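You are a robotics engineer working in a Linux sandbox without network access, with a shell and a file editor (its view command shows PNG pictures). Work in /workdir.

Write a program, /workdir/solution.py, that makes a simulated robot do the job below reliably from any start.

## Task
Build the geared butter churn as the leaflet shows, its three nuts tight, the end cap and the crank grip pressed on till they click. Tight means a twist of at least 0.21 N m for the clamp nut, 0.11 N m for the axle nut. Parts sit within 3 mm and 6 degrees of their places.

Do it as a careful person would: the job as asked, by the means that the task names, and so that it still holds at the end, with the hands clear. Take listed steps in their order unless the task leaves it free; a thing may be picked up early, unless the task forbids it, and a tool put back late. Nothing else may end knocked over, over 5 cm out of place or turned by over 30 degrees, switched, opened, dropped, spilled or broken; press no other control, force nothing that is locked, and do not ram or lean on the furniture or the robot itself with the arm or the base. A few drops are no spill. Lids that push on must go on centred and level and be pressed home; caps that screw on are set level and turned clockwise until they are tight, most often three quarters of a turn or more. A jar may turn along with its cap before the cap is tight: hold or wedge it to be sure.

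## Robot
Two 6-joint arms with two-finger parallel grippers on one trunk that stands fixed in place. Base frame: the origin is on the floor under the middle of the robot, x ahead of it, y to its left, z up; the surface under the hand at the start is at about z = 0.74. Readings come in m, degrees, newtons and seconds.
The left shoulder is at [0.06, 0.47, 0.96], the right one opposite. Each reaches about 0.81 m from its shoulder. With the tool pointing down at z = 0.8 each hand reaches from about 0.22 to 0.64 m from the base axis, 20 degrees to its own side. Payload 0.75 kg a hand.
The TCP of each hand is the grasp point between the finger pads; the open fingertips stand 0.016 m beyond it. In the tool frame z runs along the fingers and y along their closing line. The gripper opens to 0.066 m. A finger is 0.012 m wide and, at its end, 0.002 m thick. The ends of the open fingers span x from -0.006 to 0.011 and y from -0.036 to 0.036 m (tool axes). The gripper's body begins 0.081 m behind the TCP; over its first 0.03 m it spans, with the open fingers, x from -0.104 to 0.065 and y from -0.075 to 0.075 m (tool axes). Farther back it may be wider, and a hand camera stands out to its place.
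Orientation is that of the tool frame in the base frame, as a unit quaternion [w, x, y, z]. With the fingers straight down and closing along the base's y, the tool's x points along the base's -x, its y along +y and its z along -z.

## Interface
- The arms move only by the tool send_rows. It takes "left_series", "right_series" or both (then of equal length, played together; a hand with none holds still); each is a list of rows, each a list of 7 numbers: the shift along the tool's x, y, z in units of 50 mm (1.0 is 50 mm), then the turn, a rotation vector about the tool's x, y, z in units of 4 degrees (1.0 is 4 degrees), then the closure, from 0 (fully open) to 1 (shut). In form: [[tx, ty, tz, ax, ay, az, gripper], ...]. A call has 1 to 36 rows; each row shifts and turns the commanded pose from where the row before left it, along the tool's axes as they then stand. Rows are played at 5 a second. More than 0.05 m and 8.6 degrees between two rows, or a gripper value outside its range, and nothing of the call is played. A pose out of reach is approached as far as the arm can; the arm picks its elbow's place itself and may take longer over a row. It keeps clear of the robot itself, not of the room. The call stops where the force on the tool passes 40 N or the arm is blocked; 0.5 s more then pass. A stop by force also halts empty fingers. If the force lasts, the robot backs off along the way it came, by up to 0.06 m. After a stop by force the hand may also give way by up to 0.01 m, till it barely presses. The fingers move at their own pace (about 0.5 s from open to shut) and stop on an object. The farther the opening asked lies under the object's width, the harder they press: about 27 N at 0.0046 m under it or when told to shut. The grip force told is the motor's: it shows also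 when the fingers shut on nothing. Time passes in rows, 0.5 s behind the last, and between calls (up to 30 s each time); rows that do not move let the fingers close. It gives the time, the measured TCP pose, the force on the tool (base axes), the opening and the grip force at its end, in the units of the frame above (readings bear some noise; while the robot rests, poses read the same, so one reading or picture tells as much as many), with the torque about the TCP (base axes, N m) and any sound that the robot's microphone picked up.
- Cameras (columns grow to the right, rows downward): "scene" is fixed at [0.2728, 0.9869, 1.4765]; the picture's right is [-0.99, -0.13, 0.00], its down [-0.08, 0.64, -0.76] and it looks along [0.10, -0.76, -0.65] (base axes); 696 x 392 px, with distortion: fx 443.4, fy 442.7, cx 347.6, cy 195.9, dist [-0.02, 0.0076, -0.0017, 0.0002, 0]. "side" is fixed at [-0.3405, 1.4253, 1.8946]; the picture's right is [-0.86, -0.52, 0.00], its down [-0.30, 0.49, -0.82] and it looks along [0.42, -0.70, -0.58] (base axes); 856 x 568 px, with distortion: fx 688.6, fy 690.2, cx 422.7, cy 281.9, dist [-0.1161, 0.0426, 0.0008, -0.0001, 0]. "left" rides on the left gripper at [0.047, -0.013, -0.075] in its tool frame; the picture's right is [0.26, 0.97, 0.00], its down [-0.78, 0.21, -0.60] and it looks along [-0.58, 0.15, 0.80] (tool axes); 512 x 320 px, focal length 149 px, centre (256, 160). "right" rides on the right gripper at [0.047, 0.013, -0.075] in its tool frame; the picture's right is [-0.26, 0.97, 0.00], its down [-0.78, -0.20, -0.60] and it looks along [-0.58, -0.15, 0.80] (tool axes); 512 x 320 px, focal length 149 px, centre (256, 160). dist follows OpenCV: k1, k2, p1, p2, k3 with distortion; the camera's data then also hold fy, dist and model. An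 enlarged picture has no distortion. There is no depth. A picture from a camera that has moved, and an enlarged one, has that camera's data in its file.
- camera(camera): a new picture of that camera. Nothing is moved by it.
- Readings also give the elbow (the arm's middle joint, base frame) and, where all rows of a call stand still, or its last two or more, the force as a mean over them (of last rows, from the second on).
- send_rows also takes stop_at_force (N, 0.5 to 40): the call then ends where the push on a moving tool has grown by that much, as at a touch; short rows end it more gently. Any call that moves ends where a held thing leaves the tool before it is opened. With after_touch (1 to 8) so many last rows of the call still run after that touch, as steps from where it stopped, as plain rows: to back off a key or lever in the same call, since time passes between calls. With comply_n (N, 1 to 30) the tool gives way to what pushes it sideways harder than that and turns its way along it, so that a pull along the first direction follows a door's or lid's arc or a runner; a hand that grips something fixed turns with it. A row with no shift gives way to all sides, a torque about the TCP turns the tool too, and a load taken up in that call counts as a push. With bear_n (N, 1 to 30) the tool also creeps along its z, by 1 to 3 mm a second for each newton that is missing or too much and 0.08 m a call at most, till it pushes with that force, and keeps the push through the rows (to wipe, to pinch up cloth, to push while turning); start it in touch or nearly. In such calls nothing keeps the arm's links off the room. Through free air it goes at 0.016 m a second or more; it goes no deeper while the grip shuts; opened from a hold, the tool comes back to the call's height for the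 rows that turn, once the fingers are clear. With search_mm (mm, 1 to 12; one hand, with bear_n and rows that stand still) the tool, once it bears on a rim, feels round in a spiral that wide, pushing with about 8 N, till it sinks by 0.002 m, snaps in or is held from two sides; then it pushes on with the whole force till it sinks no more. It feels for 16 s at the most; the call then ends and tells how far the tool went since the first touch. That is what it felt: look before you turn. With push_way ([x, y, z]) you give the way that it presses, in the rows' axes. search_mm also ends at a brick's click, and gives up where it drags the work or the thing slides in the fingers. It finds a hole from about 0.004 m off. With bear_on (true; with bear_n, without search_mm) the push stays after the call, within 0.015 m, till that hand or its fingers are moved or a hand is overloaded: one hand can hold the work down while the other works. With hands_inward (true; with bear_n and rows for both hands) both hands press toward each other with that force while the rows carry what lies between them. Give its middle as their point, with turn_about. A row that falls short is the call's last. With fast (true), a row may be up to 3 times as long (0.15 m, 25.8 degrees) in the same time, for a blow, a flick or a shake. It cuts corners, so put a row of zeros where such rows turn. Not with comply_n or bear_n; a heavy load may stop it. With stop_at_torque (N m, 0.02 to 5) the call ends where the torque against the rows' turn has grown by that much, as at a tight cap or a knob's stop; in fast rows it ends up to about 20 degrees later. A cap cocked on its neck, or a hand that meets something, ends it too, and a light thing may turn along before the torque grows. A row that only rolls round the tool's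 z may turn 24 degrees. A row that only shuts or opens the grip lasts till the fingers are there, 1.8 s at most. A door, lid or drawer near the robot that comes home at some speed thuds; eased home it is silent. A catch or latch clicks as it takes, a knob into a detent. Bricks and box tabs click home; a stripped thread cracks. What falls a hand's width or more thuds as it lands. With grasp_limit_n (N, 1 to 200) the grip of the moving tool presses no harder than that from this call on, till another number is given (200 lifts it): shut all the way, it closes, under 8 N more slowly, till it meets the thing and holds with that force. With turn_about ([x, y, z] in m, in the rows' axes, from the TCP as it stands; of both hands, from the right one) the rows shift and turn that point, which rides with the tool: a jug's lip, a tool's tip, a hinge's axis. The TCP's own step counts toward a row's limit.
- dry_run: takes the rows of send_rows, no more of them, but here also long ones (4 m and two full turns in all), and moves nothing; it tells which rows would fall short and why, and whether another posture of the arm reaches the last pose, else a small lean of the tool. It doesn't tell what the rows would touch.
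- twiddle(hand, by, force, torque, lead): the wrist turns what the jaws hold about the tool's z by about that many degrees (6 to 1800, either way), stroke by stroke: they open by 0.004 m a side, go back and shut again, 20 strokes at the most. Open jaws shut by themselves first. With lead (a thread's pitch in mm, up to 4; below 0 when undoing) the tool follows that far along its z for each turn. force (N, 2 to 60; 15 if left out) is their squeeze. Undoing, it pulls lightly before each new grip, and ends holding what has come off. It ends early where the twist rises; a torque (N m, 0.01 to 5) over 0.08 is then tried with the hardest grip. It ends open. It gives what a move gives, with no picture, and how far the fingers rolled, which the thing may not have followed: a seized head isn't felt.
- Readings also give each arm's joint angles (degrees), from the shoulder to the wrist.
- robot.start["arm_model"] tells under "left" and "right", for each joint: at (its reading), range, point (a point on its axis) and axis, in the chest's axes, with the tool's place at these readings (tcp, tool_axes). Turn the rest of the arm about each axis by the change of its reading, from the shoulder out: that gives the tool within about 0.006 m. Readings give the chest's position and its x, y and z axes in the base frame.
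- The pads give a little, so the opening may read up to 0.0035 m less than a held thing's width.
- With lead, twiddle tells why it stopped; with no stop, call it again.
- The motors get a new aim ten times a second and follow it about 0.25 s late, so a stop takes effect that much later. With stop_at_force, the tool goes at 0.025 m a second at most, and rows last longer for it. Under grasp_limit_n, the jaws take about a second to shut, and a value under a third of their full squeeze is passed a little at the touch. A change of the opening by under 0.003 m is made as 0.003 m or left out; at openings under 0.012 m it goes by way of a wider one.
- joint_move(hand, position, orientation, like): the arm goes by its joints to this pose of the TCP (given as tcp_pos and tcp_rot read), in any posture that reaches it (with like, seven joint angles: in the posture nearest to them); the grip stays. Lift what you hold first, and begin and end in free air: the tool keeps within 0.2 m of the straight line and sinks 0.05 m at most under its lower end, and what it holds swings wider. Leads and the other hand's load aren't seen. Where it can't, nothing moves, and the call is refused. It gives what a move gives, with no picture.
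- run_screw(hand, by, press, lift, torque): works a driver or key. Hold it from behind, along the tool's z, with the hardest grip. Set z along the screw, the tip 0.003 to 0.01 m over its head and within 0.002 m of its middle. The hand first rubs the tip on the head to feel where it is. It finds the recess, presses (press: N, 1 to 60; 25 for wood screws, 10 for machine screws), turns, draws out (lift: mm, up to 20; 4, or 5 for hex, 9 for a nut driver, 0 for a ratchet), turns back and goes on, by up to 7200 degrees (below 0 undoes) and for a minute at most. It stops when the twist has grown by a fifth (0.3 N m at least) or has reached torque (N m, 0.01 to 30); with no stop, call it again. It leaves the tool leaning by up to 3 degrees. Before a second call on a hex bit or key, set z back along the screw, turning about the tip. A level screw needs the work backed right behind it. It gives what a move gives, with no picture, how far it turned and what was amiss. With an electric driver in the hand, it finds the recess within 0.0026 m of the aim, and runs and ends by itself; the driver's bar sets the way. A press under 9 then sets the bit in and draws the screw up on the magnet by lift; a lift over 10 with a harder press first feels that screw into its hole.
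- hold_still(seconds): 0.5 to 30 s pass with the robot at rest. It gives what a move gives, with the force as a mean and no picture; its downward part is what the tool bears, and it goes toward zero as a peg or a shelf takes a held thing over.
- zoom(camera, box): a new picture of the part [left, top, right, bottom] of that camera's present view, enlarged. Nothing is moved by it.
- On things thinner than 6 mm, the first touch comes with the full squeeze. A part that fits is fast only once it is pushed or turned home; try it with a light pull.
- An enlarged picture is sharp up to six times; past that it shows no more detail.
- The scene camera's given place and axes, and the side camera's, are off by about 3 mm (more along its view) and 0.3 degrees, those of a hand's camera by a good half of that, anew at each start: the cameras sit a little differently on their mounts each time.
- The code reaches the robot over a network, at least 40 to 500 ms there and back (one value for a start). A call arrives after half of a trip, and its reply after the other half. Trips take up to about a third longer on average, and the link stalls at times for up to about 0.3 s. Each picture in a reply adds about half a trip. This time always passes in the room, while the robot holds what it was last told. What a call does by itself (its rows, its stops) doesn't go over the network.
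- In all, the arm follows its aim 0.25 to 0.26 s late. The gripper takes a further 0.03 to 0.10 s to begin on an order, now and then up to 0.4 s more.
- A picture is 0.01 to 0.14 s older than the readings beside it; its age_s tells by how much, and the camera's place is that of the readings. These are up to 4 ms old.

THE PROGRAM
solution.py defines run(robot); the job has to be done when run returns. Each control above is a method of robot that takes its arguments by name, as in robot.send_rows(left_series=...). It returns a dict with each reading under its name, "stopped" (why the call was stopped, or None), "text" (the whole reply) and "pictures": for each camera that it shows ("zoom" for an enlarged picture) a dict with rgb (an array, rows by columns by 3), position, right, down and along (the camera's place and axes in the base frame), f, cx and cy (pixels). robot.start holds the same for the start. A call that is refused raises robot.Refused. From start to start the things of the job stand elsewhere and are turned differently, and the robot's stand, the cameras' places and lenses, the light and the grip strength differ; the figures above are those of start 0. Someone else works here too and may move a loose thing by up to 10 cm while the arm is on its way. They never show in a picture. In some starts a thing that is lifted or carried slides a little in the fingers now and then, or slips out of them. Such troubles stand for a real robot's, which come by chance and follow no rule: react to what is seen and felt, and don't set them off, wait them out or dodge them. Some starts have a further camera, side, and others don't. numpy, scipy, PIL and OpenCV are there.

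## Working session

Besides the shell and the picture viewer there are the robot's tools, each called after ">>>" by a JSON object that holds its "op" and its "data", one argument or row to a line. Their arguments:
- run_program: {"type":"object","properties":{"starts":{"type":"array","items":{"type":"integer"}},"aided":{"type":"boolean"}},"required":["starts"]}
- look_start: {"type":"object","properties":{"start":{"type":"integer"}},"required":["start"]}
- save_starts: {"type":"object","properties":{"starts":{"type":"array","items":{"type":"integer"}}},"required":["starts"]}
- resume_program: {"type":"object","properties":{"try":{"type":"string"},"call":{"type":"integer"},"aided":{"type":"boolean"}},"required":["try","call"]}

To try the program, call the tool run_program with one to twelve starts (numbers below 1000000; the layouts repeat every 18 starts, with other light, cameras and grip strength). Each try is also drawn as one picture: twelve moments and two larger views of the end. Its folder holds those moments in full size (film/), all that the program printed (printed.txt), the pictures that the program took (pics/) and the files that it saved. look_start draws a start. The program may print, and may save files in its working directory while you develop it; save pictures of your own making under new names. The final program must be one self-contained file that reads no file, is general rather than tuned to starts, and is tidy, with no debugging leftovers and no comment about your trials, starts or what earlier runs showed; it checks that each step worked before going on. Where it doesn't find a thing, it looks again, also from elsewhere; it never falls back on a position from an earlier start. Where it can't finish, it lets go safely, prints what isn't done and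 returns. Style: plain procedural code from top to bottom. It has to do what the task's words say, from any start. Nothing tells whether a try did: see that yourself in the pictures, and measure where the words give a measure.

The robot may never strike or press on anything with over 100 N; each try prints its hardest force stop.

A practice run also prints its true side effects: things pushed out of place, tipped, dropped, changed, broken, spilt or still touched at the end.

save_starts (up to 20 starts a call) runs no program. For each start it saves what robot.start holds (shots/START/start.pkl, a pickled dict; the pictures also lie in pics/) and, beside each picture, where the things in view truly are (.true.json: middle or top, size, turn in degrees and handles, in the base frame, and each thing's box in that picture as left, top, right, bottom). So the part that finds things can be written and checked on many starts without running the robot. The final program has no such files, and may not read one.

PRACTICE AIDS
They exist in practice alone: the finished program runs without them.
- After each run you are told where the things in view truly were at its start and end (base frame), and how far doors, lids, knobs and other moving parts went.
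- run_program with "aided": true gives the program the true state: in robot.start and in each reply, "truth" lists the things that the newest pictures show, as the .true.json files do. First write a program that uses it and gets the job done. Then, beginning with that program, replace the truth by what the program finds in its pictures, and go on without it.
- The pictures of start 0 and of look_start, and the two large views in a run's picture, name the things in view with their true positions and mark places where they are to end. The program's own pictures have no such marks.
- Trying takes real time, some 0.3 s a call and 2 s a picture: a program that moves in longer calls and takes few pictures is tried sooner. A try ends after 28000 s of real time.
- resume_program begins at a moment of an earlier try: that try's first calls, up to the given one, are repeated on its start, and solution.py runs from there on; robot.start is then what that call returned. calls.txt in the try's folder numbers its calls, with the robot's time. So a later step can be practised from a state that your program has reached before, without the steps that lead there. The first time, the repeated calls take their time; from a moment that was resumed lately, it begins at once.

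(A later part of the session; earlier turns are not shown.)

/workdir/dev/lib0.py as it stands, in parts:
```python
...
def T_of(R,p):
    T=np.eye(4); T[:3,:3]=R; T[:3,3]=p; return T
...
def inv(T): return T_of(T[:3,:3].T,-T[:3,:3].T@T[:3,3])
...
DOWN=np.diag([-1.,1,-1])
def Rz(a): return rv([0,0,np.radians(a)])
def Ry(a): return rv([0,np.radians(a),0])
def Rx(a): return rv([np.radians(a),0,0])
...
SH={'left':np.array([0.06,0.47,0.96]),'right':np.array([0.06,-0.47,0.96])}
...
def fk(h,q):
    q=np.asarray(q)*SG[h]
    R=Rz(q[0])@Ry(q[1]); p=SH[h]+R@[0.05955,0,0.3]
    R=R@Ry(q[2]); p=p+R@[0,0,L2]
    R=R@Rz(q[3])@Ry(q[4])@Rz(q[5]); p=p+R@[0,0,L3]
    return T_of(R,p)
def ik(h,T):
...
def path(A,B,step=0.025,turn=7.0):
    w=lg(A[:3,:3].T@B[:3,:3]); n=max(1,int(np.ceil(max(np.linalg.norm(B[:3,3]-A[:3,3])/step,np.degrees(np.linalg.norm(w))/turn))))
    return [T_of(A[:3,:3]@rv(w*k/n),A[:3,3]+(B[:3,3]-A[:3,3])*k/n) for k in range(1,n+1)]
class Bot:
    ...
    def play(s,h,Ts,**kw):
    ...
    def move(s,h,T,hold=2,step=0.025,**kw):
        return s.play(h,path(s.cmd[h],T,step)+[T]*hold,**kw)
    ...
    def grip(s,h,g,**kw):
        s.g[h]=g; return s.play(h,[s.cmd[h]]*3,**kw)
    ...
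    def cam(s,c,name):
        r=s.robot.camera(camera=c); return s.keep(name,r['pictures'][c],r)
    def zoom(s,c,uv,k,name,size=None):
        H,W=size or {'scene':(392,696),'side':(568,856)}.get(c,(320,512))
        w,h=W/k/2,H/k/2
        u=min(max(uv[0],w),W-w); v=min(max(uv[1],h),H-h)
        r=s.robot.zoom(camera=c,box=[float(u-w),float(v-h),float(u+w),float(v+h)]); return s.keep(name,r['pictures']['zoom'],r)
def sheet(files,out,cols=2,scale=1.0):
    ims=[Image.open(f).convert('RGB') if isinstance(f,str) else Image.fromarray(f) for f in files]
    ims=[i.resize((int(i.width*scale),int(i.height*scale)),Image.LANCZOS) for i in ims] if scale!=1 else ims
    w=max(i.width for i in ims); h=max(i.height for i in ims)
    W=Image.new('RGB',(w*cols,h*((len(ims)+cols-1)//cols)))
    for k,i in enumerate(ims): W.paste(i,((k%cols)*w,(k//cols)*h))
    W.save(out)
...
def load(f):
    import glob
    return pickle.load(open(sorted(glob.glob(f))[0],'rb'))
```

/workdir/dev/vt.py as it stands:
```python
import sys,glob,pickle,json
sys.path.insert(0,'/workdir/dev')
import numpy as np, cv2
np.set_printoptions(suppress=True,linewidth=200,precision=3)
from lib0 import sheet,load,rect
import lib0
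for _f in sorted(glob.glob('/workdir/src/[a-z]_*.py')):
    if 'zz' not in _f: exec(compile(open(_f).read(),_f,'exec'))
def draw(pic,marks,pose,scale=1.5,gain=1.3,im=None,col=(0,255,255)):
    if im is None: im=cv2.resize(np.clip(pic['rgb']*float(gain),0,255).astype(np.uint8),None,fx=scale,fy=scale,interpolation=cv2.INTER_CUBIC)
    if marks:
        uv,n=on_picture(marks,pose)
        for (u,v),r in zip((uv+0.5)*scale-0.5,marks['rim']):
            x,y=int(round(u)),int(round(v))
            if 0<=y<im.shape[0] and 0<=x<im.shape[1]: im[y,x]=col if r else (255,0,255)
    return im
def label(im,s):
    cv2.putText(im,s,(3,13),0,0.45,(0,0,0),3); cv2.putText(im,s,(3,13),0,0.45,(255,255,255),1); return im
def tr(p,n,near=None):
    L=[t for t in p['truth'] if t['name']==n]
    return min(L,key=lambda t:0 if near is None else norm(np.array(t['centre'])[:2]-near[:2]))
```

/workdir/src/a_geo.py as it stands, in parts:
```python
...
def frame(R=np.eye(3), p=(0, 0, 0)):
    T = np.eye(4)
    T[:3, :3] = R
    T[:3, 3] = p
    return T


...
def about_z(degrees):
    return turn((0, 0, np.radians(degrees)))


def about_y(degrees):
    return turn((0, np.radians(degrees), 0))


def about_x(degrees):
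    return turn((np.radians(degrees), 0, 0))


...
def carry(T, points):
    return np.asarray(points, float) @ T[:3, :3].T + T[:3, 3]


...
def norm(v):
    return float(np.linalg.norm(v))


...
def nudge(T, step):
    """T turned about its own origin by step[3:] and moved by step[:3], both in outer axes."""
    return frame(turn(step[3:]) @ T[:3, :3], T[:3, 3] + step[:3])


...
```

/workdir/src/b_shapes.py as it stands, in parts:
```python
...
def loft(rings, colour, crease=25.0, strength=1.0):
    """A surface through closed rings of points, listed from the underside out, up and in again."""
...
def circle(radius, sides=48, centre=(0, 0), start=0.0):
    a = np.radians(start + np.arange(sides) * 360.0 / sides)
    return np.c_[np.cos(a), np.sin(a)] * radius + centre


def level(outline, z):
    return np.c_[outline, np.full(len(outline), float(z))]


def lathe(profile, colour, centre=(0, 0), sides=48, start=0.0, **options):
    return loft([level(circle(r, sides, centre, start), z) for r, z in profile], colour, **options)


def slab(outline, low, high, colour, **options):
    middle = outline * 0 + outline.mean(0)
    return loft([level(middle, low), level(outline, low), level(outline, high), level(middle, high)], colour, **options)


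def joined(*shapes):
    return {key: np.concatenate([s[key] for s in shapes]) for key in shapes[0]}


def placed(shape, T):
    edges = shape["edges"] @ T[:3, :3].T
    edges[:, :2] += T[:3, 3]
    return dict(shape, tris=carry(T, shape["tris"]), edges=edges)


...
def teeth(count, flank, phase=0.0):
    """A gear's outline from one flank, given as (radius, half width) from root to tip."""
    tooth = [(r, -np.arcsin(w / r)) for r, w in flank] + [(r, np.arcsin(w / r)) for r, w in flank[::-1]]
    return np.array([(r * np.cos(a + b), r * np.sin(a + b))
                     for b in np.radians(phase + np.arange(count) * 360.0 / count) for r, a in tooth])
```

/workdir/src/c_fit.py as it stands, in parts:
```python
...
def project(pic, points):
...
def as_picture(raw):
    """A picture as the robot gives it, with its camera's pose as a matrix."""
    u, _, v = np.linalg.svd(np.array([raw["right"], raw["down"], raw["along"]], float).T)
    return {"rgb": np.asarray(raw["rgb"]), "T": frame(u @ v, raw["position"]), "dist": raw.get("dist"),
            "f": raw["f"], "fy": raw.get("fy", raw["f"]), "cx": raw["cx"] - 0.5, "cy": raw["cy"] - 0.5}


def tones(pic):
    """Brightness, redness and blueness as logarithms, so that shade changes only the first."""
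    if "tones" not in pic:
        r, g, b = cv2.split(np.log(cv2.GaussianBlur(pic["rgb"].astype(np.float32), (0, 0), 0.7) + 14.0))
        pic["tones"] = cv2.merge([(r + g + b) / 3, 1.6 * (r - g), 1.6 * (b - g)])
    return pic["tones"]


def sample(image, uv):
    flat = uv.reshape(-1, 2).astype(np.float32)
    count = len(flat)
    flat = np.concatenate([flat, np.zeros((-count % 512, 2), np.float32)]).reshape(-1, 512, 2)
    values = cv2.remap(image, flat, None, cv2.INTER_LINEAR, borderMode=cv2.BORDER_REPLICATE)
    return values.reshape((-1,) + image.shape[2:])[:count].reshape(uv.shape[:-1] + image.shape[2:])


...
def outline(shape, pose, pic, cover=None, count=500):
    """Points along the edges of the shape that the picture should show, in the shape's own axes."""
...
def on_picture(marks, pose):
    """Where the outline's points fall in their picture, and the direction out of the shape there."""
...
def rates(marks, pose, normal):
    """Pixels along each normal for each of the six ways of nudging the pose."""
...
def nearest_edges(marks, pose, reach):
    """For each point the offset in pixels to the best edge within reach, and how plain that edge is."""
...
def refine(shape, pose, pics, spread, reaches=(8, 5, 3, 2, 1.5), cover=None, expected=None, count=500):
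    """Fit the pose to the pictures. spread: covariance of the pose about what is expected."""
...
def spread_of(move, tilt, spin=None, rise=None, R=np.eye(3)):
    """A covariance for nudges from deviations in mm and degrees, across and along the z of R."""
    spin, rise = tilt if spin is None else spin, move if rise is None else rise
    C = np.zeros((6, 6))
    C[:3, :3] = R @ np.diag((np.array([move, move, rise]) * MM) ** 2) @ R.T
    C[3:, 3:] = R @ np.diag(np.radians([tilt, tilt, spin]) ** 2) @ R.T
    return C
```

View /tmp/a.png

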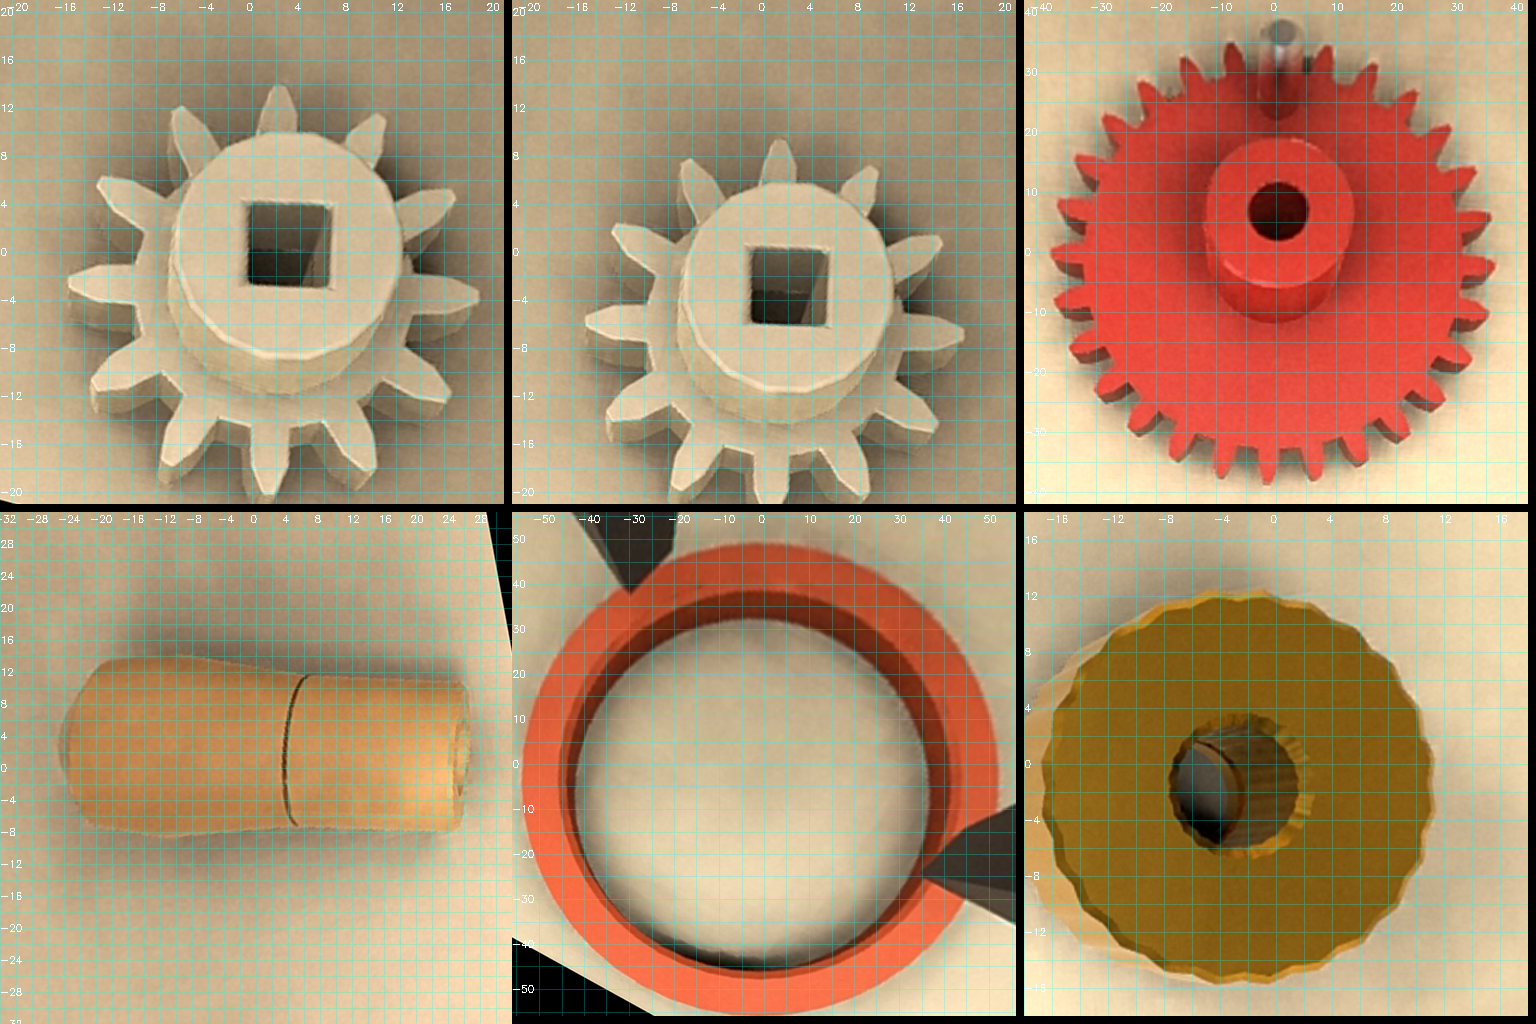

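```bash
cd /workdir; cat > dev/shapefit.py <<'E'
from vt import *
def m_stand(P):
    a,b,c=P['a'],P['b'],P['c']
    o=np.concatenate([arc(c,k*90,k*90+90,3,(sx*(a-c),sy*(b-c))) for k,(sx,sy) in enumerate(((1,1),(-1,1),(-1,-1),(1,-1)))])
    s=joined(slab(o,0,P['h'],0),lathe([(P['ri'],P['h']),(P['ro'],P['h']),(P['ro'],P['hr']),(P['rc'],P['hr']),(P['ri'],P['hc']),(P['ri'],P['h']),(P['ro'],P['h'])][1:],0))
    for x in (-1,1): s=joined(s,lathe([(P['rr'],P['h']),(P['rr'],P['ht']-1),(P['rr']-1,P['ht']),(0,P['ht'])],1,(x*P['x'],0),16))
    return s
def m_plate(P):
    R,w,x,y,b=P['R'],P['w'],P['x'],P['y'],P['b']
    e=np.degrees(np.arcsin(w/R)); g=np.degrees(np.arccos((R*R+y*y-b*b)/(2*R*y))); k=np.degrees(np.arccos((R*R-y*y-b*b)/(2*b*y)))
    o=np.concatenate([arc(w,-90,90,8,(x,0)),arc(R,e,90-g,8),arc(b,90-k,90+k,10,(0,y))[1:-1],arc(R,90+g,180-e,8),arc(w,90,270,8,(-x,0)),arc(R,180+e,360-e,20)])
    h=P['h']
    hole=lambda r,c,n,st:lathe([(r+0.1,0),(r,0),(r,h),(r+0.1,h)][::-1],0,c,n,st,crease=45)
    return joined(slab(o,0,h,0,crease=40),hole(P['r0'],(0,0),24,0),hole(P['r1'],(x,0),20,0),hole(P['r1'],(-x,0),20,0),
        lathe([(P['rb'],h),(P['rb'],P['hb']),(0,P['hb'])],0,(0,y),24),lathe([(P['ra'],P['hb']),(P['ra'],P['ha']),(P['rt'],P['ha']+0.01),(P['rt'],P['ht']-1),(P['rt']-1,P['ht']),(0,P['ht'])],1,(0,y),16))
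def m_nut(P):
    r,c,h=P['r'],P['c'],P['h']
    return lathe([(P['ri'],0),(P['rc'],0),(P['rc'],P['hc']),(r-c,P['hc']),(r,P['hc']+c),(r,h-c),(r-c,h),(P['rh'],h),(P['ri'],h-(P['rh']-P['ri'])),(P['ri'],0),(P['rc'],0)][:-1],0,crease=50)
def m_cap(P):
    return lathe([(0,0),(P['r']-0.4,0),(P['r'],0.4),(P['r'],P['h1']),(P['r2'],P['h']),(0,P['h'])],0,crease=60)
def m_sgear(P):
    o=teeth(12,[(P['r0'],P['w0']),(P['r1'],P['w1']),(P['r2'],P['w2'])])
    q=circle(P['s']*np.sqrt(2),4,start=45)
    return joined(slab(o,0,P['h'],0,crease=40),lathe([(P['rh'],P['h']),(P['rh'],P['H']),(0,P['H'])],0),loft([level(q*1.02,P['H']),level(q,P['H']),level(q,0)],0))
def m_lgear(P):
    o=teeth(28,[(P['r0'],P['w0']),(P['r1'],P['w1']),(P['r2'],P['w2'])])
    return joined(slab(o,0,P['h'],0,crease=40),lathe([(P['rh'],P['h']),(P['rh'],P['H']),(P['ri'],P['H']),(P['ri'],0)],0),lathe([(P['rp'],P['h']),(P['rp'],P['hp']-1.5),(P['rp']-1.2,P['hp']),(0,P['hp'])],1,(0,P['y']),16))
def m_ring(P):
    return lathe([(P['ri'],0),(P['rl']-1.5,0),(P['rl'],2),(P['rl'],P['h1']),(P['ro'],P['h1']),(P['ro'],P['h']),(P['ri'],P['h']),(P['ri'],0),(P['rl']-1.5,0)],0,sides=64,crease=60)
def m_grip(P):
    return lathe([(0,0),(P['r0']-0.8,0),(P['r0'],0.8),(P['r1'],P['z1']),(P['r2'],P['z2']),(P['r3'],P['z3']),(P['r4'],P['z4']),(0,P['z4'])],0,sides=32,crease=70)
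def m_paddle(P):
    w,t,c=P['w'],P['t'],P['c']
    o=np.concatenate([arc(c,k*90,k*90+90,2,(sx*(w-c),sy)) for k,(sx,sy) in enumerate(((1,P['h']-c),(-1,P['h']-c),(-1,c),(1,c)))])
    blade=placed(slab(o,-t,t,0,crease=60),frame(about_x(90)))
    wins=[placed(loft([level(q,t+0.01),level(q*1.0,-t-0.01)],0),frame(about_x(90))) for q in []]
    s=P['s']*np.sqrt(2)
    return joined(blade,placed(blade,frame(about_z(90))),lathe([(0,0),(P['rh'],0),(P['rh'],P['hh']-3),(P['rh']-2.5,P['hh']),(0,P['hh'])],0,sides=24,crease=70),
      lathe([(P['rs'],P['hh']),(P['rs'],P['hs']),(0,P['hs'])],1,sides=16),lathe([(s,P['hs']),(s,P['hq']-3),(s*0.7,P['hq']),(0,P['hq'])],1,sides=4,start=45),lathe([(P['rp'],P['hq']),(P['rp'],P['ht']-1.2),(P['rp']-0.9,P['ht']),(0,P['ht'])],1,sides=12,crease=70))
def m_jar(P):
    s=lathe([(0,0),(P['r']-1,0),(P['r'],1),(P['r'],P['h']),(P['ri'],P['h']),(P['ri'],P['hb']),(0,P['hb'])],0,sides=64,crease=60)
    s=joined(s,lathe([(P['rp'],P['hb']),(P['rp'],P['hp']-4),(P['rp']-2,P['hp']),(0,P['hp'])],1,sides=12,crease=70))
    s['tris']=s['tris'][:1]
    return s
SH_={'churn stand':(m_stand,dict(a=90,b=62,c=16,h=10,ri=51.5,ro=58,rc=54,hr=20,hc=17,rr=4,ht=147,x=72)),
'gear plate':(m_plate,dict(R=53,w=14,x=72,y=50,b=17,h=6,r0=8.6,r1=5,rb=11,hb=16,ra=4,ha=46,rt=3.2,ht=63)),
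'clamp nut':(m_nut,dict(r=13.8,c=0.7,h=16,rc=8,hc=4,ri=4.1,rh=5.1)),
'axle nut':(m_nut,dict(r=12.3,c=0.7,h=16,rc=7.5,hc=4,ri=3.3,rh=4.2)),
'shaft bush':(m_nut,dict(r=11.8,c=0.5,h=16,rc=8,hc=6,ri=4.3,rh=5.1)),
'end cap':(m_cap,dict(r=7.8,h1=13,r2=5,h=15)),
'small gear':(m_sgear,dict(r0=11.7,w0=1.6,r1=15,w1=1.4,r2=17.5,w2=0.4,h=8,rh=9,H=18,s=3.35)),
'large gear':(m_lgear,dict(r0=31.7,w0=2,r1=35,w1=1.5,r2=37.5,w2=0.5,h=8,rh=11,H=28,ri=4.4,rp=3,hp=26,y=25)),
'seal ring':(m_ring,dict(ri=42,rl=46.3,ro=52,h1=8,h=12)),
'crank grip':(m_grip,dict(r0=9.3,r1=9.3,z1=20,r2=11.3,z2=36,r3=10.3,z3=44,r4=6,z4=48)),
'churn paddle':(m_paddle,dict(w=40,t=3,c=4,h=68,rh=8,hh=76,rs=4,hs=124,s=3,hq=144,rp=2,ht=151)),
'churn jar':(m_jar,dict(r=50,ri=47,h=110,hb=4,rp=3,hp=44))}
def truth_pose(t):
    c=np.array(t['centre']); R=about_z(t['yaw'])
    if t['name']=='crank grip':
        R=R@about_y(-87); return frame(R,c-R[:,2]*0.024)
    c[2]=t['foot_top_z'][0]
    if t['name']=='gear plate': c-=R[:,1]*0.007
    return frame(R,c)
def coarse(shape,pose,pic,rad,cover=None):
    m=outline(shape,pose,pic,cover,300)
    if m is None: return pose
    uv,n=on_picture(m,pose); im=cv2.GaussianBlur(tones(pic),(0,0),1.5)
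    gx=cv2.Sobel(im,cv2.CV_32F,1,0)/4; gy=cv2.Sobel(im,cv2.CV_32F,0,1)/4
    s=np.arange(-rad,rad+1,2.0); D=np.stack(np.meshgrid(s,s),-1).reshape(-1,2)
    S=uv[None]+D[:,None]
    g=np.linalg.norm(sample(gx,S)*n[:,:1]+sample(gy,S)*n[:,1:],axis=2)
    d=D[np.argmax((g/(g+0.08)*m['weight']).sum(1))]
    z=(carry(pose,m['points'].mean(0))-pic['T'][:3,3])@pic['T'][:3,2]
    return nudge(pose,np.r_[pic['T'][:3,:2]@d*z/pic['f'],0,0,0])
def bundle(name,obs,fixed=(),iters=(5,4,3,2,2,1.5,1.5),P=None,sig=1.0):
    mk,P0=SH_[name]; P=dict(P or P0); keys=[k for k in P if k not in fixed]; n=len(keys)
    for reach in iters:
        sh=mk(P); sh['colour']=np.arange(len(sh['edges']))
        var=[mk({**P,k:P[k]+1e-3})['edges'] for k in keys]
        N=n+6*len(obs); H=np.zeros((N,N)); g=np.zeros(N)
        H[:n,:n]+=np.eye(n)/sig**2; g[:n]+=np.array([P0[k]-P[k] for k in keys])/sig**2
        for i,o in enumerate(obs):
            sl=slice(n+6*i,n+6*i+6); pr=np.linalg.inv(o['spread']); H[sl,sl]+=pr; g[sl]+=pr@gap(o['pose'],o['pose0'])
            o['marks']=[]
            for pic in o['pics']:
                m=outline(sh,o['pose'],pic,o.get('cover'),800); o['marks'].append(m)
                if m is None: continue
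                uv,nr,off,pl=nearest_edges(m,o['pose'],reach); J=rates(m,o['pose'],nr)
                e=m['colour']; E=sh['edges'][e]; s=(np.linalg.norm(m['points']-E[:,0],axis=1)/np.linalg.norm(E[:,1]-E[:,0],axis=1))[:,None]
                Js=np.array([((((v[e,0]*(1-s)+v[e,1]*s)-m['points'])@o['pose'][:3,:3].T)*J[:,:3]).sum(1)/1e-3 if len(v)==len(sh['edges']) else np.zeros(len(e)) for v in var]).T
                w=m['weight']*pl/(1+(off/(0.5*reach))**2)**2*min(m['spacing']/12,1)/0.25
                A=np.zeros((len(e),N)); A[:,:n]=Js; A[:,sl]=J
                H+=A.T@(A*w[:,None]); g+=A.T@(w*off)
                o['match']=(m['weight']*pl*np.exp(-(off/1.2)**2)).sum()/m['weight'].sum()
        x=np.linalg.solve(H,g)
        for j,k in enumerate(keys): P[k]+=x[j]
        for i,o in enumerate(obs): o['pose']=nudge(o['pose'],x[n+6*i:n+6*i+6])
    sd=np.sqrt(np.diag(np.linalg.inv(H)))[:n]
    print(name,' '.join('%s=%.2f(%.2f)'%(k,P[k],s) for k,s in zip(keys,sd)),'| match',np.round([o.get('match',0) for o in obs],2))
    return P
def table_obs(name):
    obs=[]; mk,P=SH_[name]; sh=mk(P)
    for f in sorted(glob.glob('runs/004_*/s*_'+name.replace(' ','_')+'_*.pkl'))+sorted(glob.glob('runs/005_*/'+name.replace(' ','_')+'_*_z.pkl')):
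        p=pickle.load(open(f,'rb')); pic=as_picture(p); L=[t for t in p['truth'] if t['name']==name]
        if not L: continue
        t=min(L,key=lambda t:norm(project(pic,t['centre'])[0]-np.array(pic['rgb'].shape[1::-1])/2))
        hand='005' in f; T=truth_pose(t); sp=spread_of(4,2 if hand else 0.4,2 if hand else 1)
        if name=='crank grip': sp=spread_of(4,3)
        T1=coarse(sh,T,pic,40); r=refine(sh,T1,[pic],sp,expected=T)
        if r['match']>0.2: obs.append(dict(pics=[pic],pose=r['pose'],pose0=T,spread=sp,f=f))
    return obs
def crop(o,k=0,size=380):
    pic=o['pics'][k]; m=o['marks'][k]; uv=on_picture(m,o['pose'])[0]; c=(uv.min(0)+uv.max(0))/2; s=size/((uv.max(0)-uv.min(0)).max()*1.1)
    s=min(s,3); im=draw(pic,m,o['pose'],s); return cv2.getRectSubPix(im,(size,size),tuple(float(int(v)) +0.5 for v in c*s))
if __name__=='__main__':
    ims=[]
    for name in SH_:
        obs=table_obs(name); P=bundle(name,obs); ims.append(crop(obs[-1]))
    sheet(ims,'/tmp/a.png',4)
E
rm -f /tmp/a.png; time python3 dev/shapefit.py
```

```text
churn stand a=89.79(0.14) b=61.94(0.09) c=19.79(0.15) h=9.75(0.09) ri=51.72(0.08) ro=57.91(0.09) rc=53.49(0.09) hr=22.00(0.10) hc=18.29(0.13) rr=3.94(0.02) ht=144.82(0.26) x=72.14(0.12) | match [0.78 0.52 0.61 0.66 0.64 0.7  0.66]
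gear plate R=53.34(0.08) w=14.02(0.04) x=72.45(0.13) y=51.01(0.09) b=16.20(0.07) h=5.45(0.07) r0=8.69(0.06) r1=4.79(0.06) rb=11.06(0.06) hb=15.80(0.13) ra=4.06(0.05) ha=45.39(0.27) rt=2.86(0.08) ht=63.40(0.42) | match [0.83 0.81 0.78 0.77 0.82 0.82 0.84]
clamp nut r=13.71(0.03) c=0.29(0.24) h=15.48(0.52) rc=7.02(0.75) hc=3.86(0.52) ri=4.38(0.04) rh=4.60(0.25) | match [0.87 0.83 0.87 0.84 0.87 0.82 0.73 0.81 0.88 0.87 0.79 0.89 0.89 0.63]
axle nut r=12.30(0.04) c=0.51(0.27) h=15.85(0.50) rc=7.18(0.60) hc=4.02(0.50) ri=3.36(0.10) rh=3.76(0.29) | match [0.89 0.76 0.87 0.87 0.89 0.38 0.6 ]
shaft bush r=11.89(0.03) c=0.52(0.35) h=15.30(0.43) rc=7.76(0.25) hc=5.15(0.44) ri=4.31(0.04) rh=4.99(0.35) | match [0.93 0.93 0.88 0.92 0.95 0.87 0.9 ]
end cap r=7.85(0.03) h1=13.00(0.13) r2=4.90(0.87) h=14.84(0.53) | match [0.97 0.9  0.92 0.96 0.96 0.95 0.9 ]
small gear r0=12.01(0.03) w0=1.83(0.03) r1=15.24(0.10) w1=1.57(0.03) r2=17.46(0.04) w2=0.55(0.03) h=7.73(0.06) rh=8.98(0.03) H=18.14(0.08) s=3.19(0.03) | match [0.8  0.73 0.69 0.79 0.73 0.76 0.75]
large gear r0=32.08(0.05) w0=1.95(0.02) r1=35.29(0.13) w1=1.57(0.04) r2=37.42(0.06) w2=0.58(0.02) h=7.78(0.04) rh=10.97(0.03) H=27.54(0.07) ri=4.17(0.04) rp=2.84(0.05) hp=25.73(0.15) y=26.03(0.10) | match [0.83 0.82 0.75 0.83 0.81 0.84 0.81]
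seal ring ri=42.65(0.07) rl=45.66(0.15) ro=52.06(0.08) h1=8.13(0.07) h=11.93(0.06) | match [0.85 0.81 0.76 0.76 0.78 0.76 0.43]
crank grip r0=9.52(0.05) r1=9.54(0.05) z1=20.31(0.50) r2=11.52(0.05) z2=36.17(0.36) r3=10.44(0.08) z3=44.31(0.16) r4=5.17(0.37) z4=48.13(0.23) | match [0.26 0.86 0.9  0.88 0.91 0.8 ]
churn paddle w=39.80(0.07) t=2.87(0.02) c=3.36(0.19) h=66.04(0.17) rh=8.92(0.06) hh=73.77(0.31) rs=4.00(0.03) hs=124.02(0.34) s=2.78(0.04) hq=144.31(0.42) rp=2.01(0.10) ht=150.29(0.45) | match [0.84 0.77 0.81 0.82 0.82 0.8  0.76]
churn jar r=50.25(0.09) ri=46.72(0.08) h=108.42(0.20) hb=5.19(0.08) rp=3.04(0.03) hp=45.19(0.33) | match [0.55 0.42 0.46 0.43 0.4  0.34]
real	0m13.536s
user	0m18.171s
sys	0m0.676s
```

View /tmp/a.png

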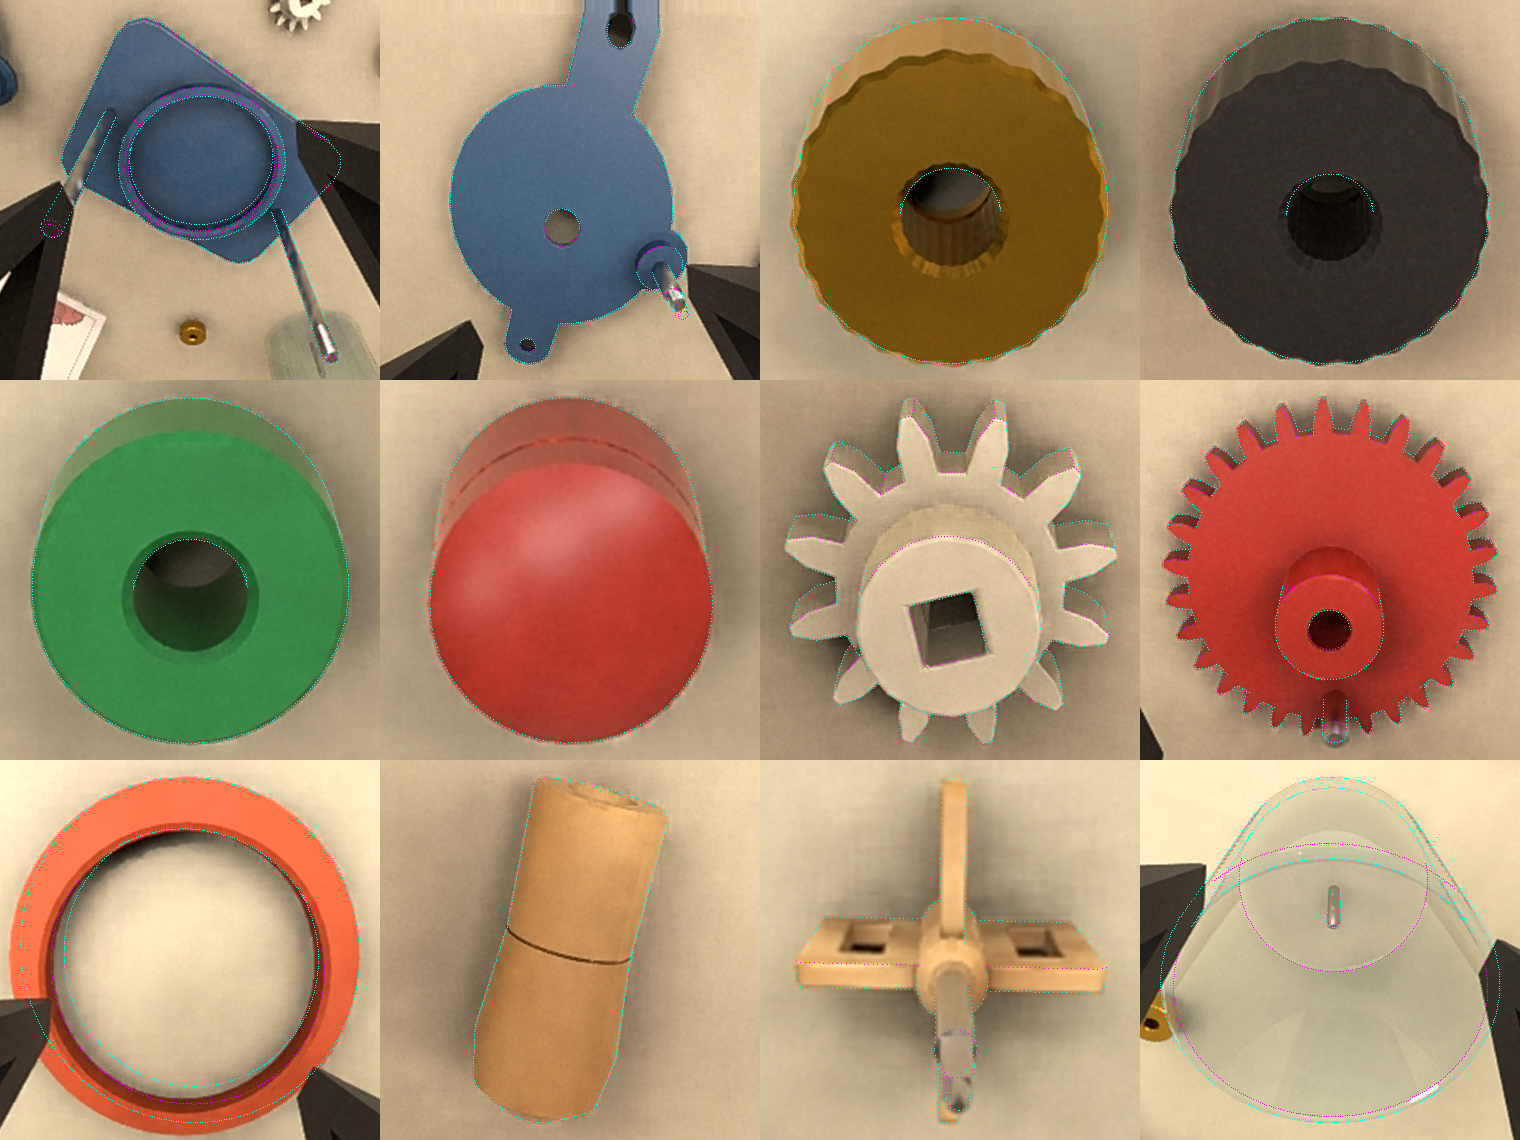

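```bash
cd /workdir; cat > solution.py <<'E'
import sys; sys.path.insert(0,'/workdir/dev')
from lib0 import *
np.set_printoptions(suppress=True,linewidth=200)
def run(robot):
    b=Bot(robot); rng=np.random.default_rng(1)
    tr=robot.start['truth']; c=np.array(tr[0]['centre']); c[2]=0.76
    home={h:T_of(Rz(-SH[h][1]*90)@DOWN,[0.22,SH[h][1]*0.75,1.05]) for h in SH}
    for h in SH: b.move(h,home[h],step=0.04)
    def shots(h,n):
        b.cam(h,n+'_0')
        for k,uv in enumerate(((256,85),(130,70),(382,70),(256,200))): b.zoom(h,uv,2.4,n+'_%d'%(k+1))
    for h in ('left','right'):
        sg=np.sign(SH[h][1]); k=0
        b.move(h,T_of(Rz(0)@Ry(25)@DOWN,[0.36,sg*0.62,1.0]),step=0.04)
        for g in (0,0.3,0.6,0.9):
            b.grip(h,g); b.grip(h,g); b.cam(h,f'fing_{h}_{g}_0'); b.zoom(h,(256,135),3.5,f'fing_{h}_{g}_1')
        b.grip(h,0); b.move(h,home[h],step=0.04)
        while k<(22 if h=='left' else 12):
            p=np.array([rng.uniform(0.28,0.6),sg*rng.uniform(-0.02,0.42),rng.uniform(0.94,1.0)])
            d=p-SH[h]; az=np.degrees(np.arctan2(d[1],d[0])); v=c-p
            yaw=np.degrees(np.arctan2(v[1],v[0]))+rng.uniform(-25,25) if np.hypot(*v[:2])>0.1 else az+rng.uniform(-120,120)
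            T=T_of(Rz(az)@Ry(-rng.uniform(-10,30) if k%2 else 0)@Rx(rng.uniform(-15,15) if k%2 else 0)@Rz(yaw-az)@DOWN,p)
            q=ik(h,T)
            if q is None or q[2]<30 or abs(q[5])>140 or q[4]<25 or q[4]>120: continue
            q0=ik(h,b.cmd[h]); n=int(np.abs(q-q0).max()/3)+1
            n=max(n,int(np.linalg.norm(b.cmd[h][:3,3]-p)/0.025)+1)
            Ts=[fk(h,q0+(q-q0)*(i+1)/n) for i in range(n)]
            if min(t[2,3] for t in Ts)<0.925: continue
            b.play(h,Ts+[T]*3); shots(h,f'k_{h}_{k:02d}'); k+=1
        q0=ik(h,b.cmd[h]); q=ik(h,home[h]); b.play(h,[fk(h,q0+(q-q0)*(i+1)/35) for i in range(35)])
E
```

```text
(no output)
```

>>> {"op": "run_program", "data": {
  "starts": [3,6,4],
  "aided": true
}}

```text
start 3: the program ran to its end; ended at 317 s after 253 calls; force stops 0; side effects: none; picture: runs/011_start3/film.png
truly, at the start (base frame, m): churn stand middle [0.426, 0.159, 0.814], turned -91.0 degrees; churn jar middle [0.514, 0.381, 0.795], turned -151.0 degrees; churn paddle middle [0.551, 0.596, 0.816], turned 15.0 degrees; seal ring middle [0.328, 0.398, 0.746], turned 24.0 degrees; gear plate middle [0.505, -0.041, 0.771], turned -2.0 degrees; shaft bush middle [0.235, 0.243, 0.748], turned -166.0 degrees; small gear middle [0.302, -0.048, 0.749], turned 124.0 degrees; large gear middle [0.53, -0.249, 0.754], turned -78.0 degrees; clamp nut middle [0.324, 0.196, 0.748], turned -59.0 degrees; clamp nut middle [0.544, 0.157, 0.748], turned -35.0 degrees; axle nut middle [0.304, 0.141, 0.748], turned 174.0 degrees; end cap middle [0.352, 0.569, 0.747], turned -57.0 degrees; crank grip middle [0.286, -0.146, 0.751], turned 11.0 degrees; leaflet middle [0.754, -0.101, 0.873], turned -94.0 degrees
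truly, at the end (base frame, m): churn stand middle [0.426, 0.159, 0.814], turned -91.0 degrees; churn jar middle [0.514, 0.381, 0.795], turned -151.0 degrees; churn paddle middle [0.551, 0.596, 0.816], turned 15.0 degrees; seal ring middle [0.328, 0.398, 0.746], turned 24.0 degrees; gear plate middle [0.505, -0.041, 0.771], turned -2.0 degrees; shaft bush middle [0.235, 0.243, 0.748], turned -166.0 degrees; small gear middle [0.302, -0.048, 0.749], turned 124.0 degrees; large gear middle [0.53, -0.249, 0.754], turned -78.0 degrees; clamp nut middle [0.324, 0.196, 0.748], turned -59.0 degrees; clamp nut middle [0.544, 0.157, 0.748], turned -35.0 degrees; axle nut middle [0.304, 0.141, 0.748], turned 174.0 degrees; end cap middle [0.352, 0.569, 0.747], turned -57.0 degrees; crank grip middle [0.286, -0.146, 0.751], turned 11.0 degrees

start 6: the program ran to its end; ended at 340 s after 250 calls; force stops 0; side effects: none; picture: runs/011_start6/film.png
truly, at the start (base frame, m): churn stand middle [0.5, -0.015, 0.814], turned -87.0 degrees; churn jar middle [0.598, 0.223, 0.795], turned 6.0 degrees; churn paddle middle [0.437, 0.455, 0.816], turned 62.0 degrees; seal ring middle [0.446, 0.316, 0.746], turned 97.0 degrees; gear plate middle [0.518, -0.242, 0.771], turned -55.0 degrees; shaft bush middle [0.634, 0.029, 0.748], turned 110.0 degrees; small gear middle [0.35, -0.085, 0.749], turned 107.0 degrees; large gear middle [0.35, -0.227, 0.754], turned -73.0 degrees; clamp nut middle [0.633, -0.066, 0.748], turned 114.0 degrees; clamp nut middle [0.286, -0.04, 0.748], turned 13.0 degrees; axle nut middle [0.277, -0.32, 0.748], turned -78.0 degrees; end cap middle [0.322, 0.038, 0.747], turned 65.0 degrees; crank grip middle [0.345, -0.402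, 0.751], turned -168.0 degrees
truly, at the end (base frame, m): churn stand middle [0.5, -0.015, 0.814], turned -87.0 degrees; churn jar middle [0.598, 0.223, 0.795], turned 6.0 degrees; churn paddle middle [0.437, 0.455, 0.816], turned 62.0 degrees; seal ring middle [0.446, 0.316, 0.746], turned 97.0 degrees; gear plate middle [0.518, -0.242, 0.771], turned -55.0 degrees; shaft bush middle [0.634, 0.029, 0.748], turned 110.0 degrees; small gear middle [0.35, -0.085, 0.749], turned 107.0 degrees; large gear middle [0.35, -0.227, 0.754], turned -73.0 degrees; clamp nut middle [0.633, -0.066, 0.748], turned 114.0 degrees; clamp nut middle [0.286, -0.04, 0.748], turned 13.0 degrees; axle nut middle [0.277, -0.32, 0.748], turned -78.0 degrees; end cap middle [0.322, 0.038, 0.747], turned 65.0 degrees; crank grip middle [0.345, -0.402, 0.751], turned -168.0 degrees

start 4: the program ran to its end; ended at 299 s after 251 calls; force stops 0; side effects: none; picture: runs/011_start4/film.png
truly, at the start (base frame, m): churn stand middle [0.489, -0.007, 0.814], turned -89.0 degrees; churn jar middle [0.596, 0.215, 0.795], turned 52.0 degrees; churn paddle middle [0.519, 0.369, 0.816], turned -179.0 degrees; seal ring middle [0.395, 0.268, 0.746], turned -77.0 degrees; gear plate middle [0.513, -0.197, 0.771], turned -2.0 degrees; shaft bush middle [0.371, 0.117, 0.748], turned 65.0 degrees; small gear middle [0.374, -0.018, 0.749], turned -35.0 degrees; large gear middle [0.462, -0.358, 0.754], turned -86.0 degrees; clamp nut middle [0.65, 0.096, 0.748], turned 35.0 degrees; clamp nut middle [0.358, 0.058, 0.748], turned -46.0 degrees; axle nut middle [0.358, -0.277, 0.748], turned -23.0 degrees; end cap middle [0.36, 0.158, 0.747], turned 78.0 degrees;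 crank grip middle [0.37, -0.147, 0.751], turned -160.0 degrees
truly, at the end (base frame, m): churn stand middle [0.489, -0.007, 0.814], turned -89.0 degrees; churn jar middle [0.596, 0.215, 0.795], turned 52.0 degrees; churn paddle middle [0.519, 0.369, 0.816], turned -179.0 degrees; seal ring middle [0.395, 0.268, 0.746], turned -77.0 degrees; gear plate middle [0.513, -0.197, 0.771], turned -2.0 degrees; shaft bush middle [0.371, 0.117, 0.748], turned 65.0 degrees; small gear middle [0.374, -0.018, 0.749], turned -35.0 degrees; large gear middle [0.462, -0.358, 0.754], turned -86.0 degrees; clamp nut middle [0.65, 0.096, 0.748], turned 35.0 degrees; clamp nut middle [0.358, 0.058, 0.748], turned -46.0 degrees; axle nut middle [0.358, -0.277, 0.748], turned -23.0 degrees; end cap middle [0.36, 0.158, 0.747], turned 78.0 degrees; crank grip middle [0.37, -0.147, 0.751], turned -160.0 degrees
```

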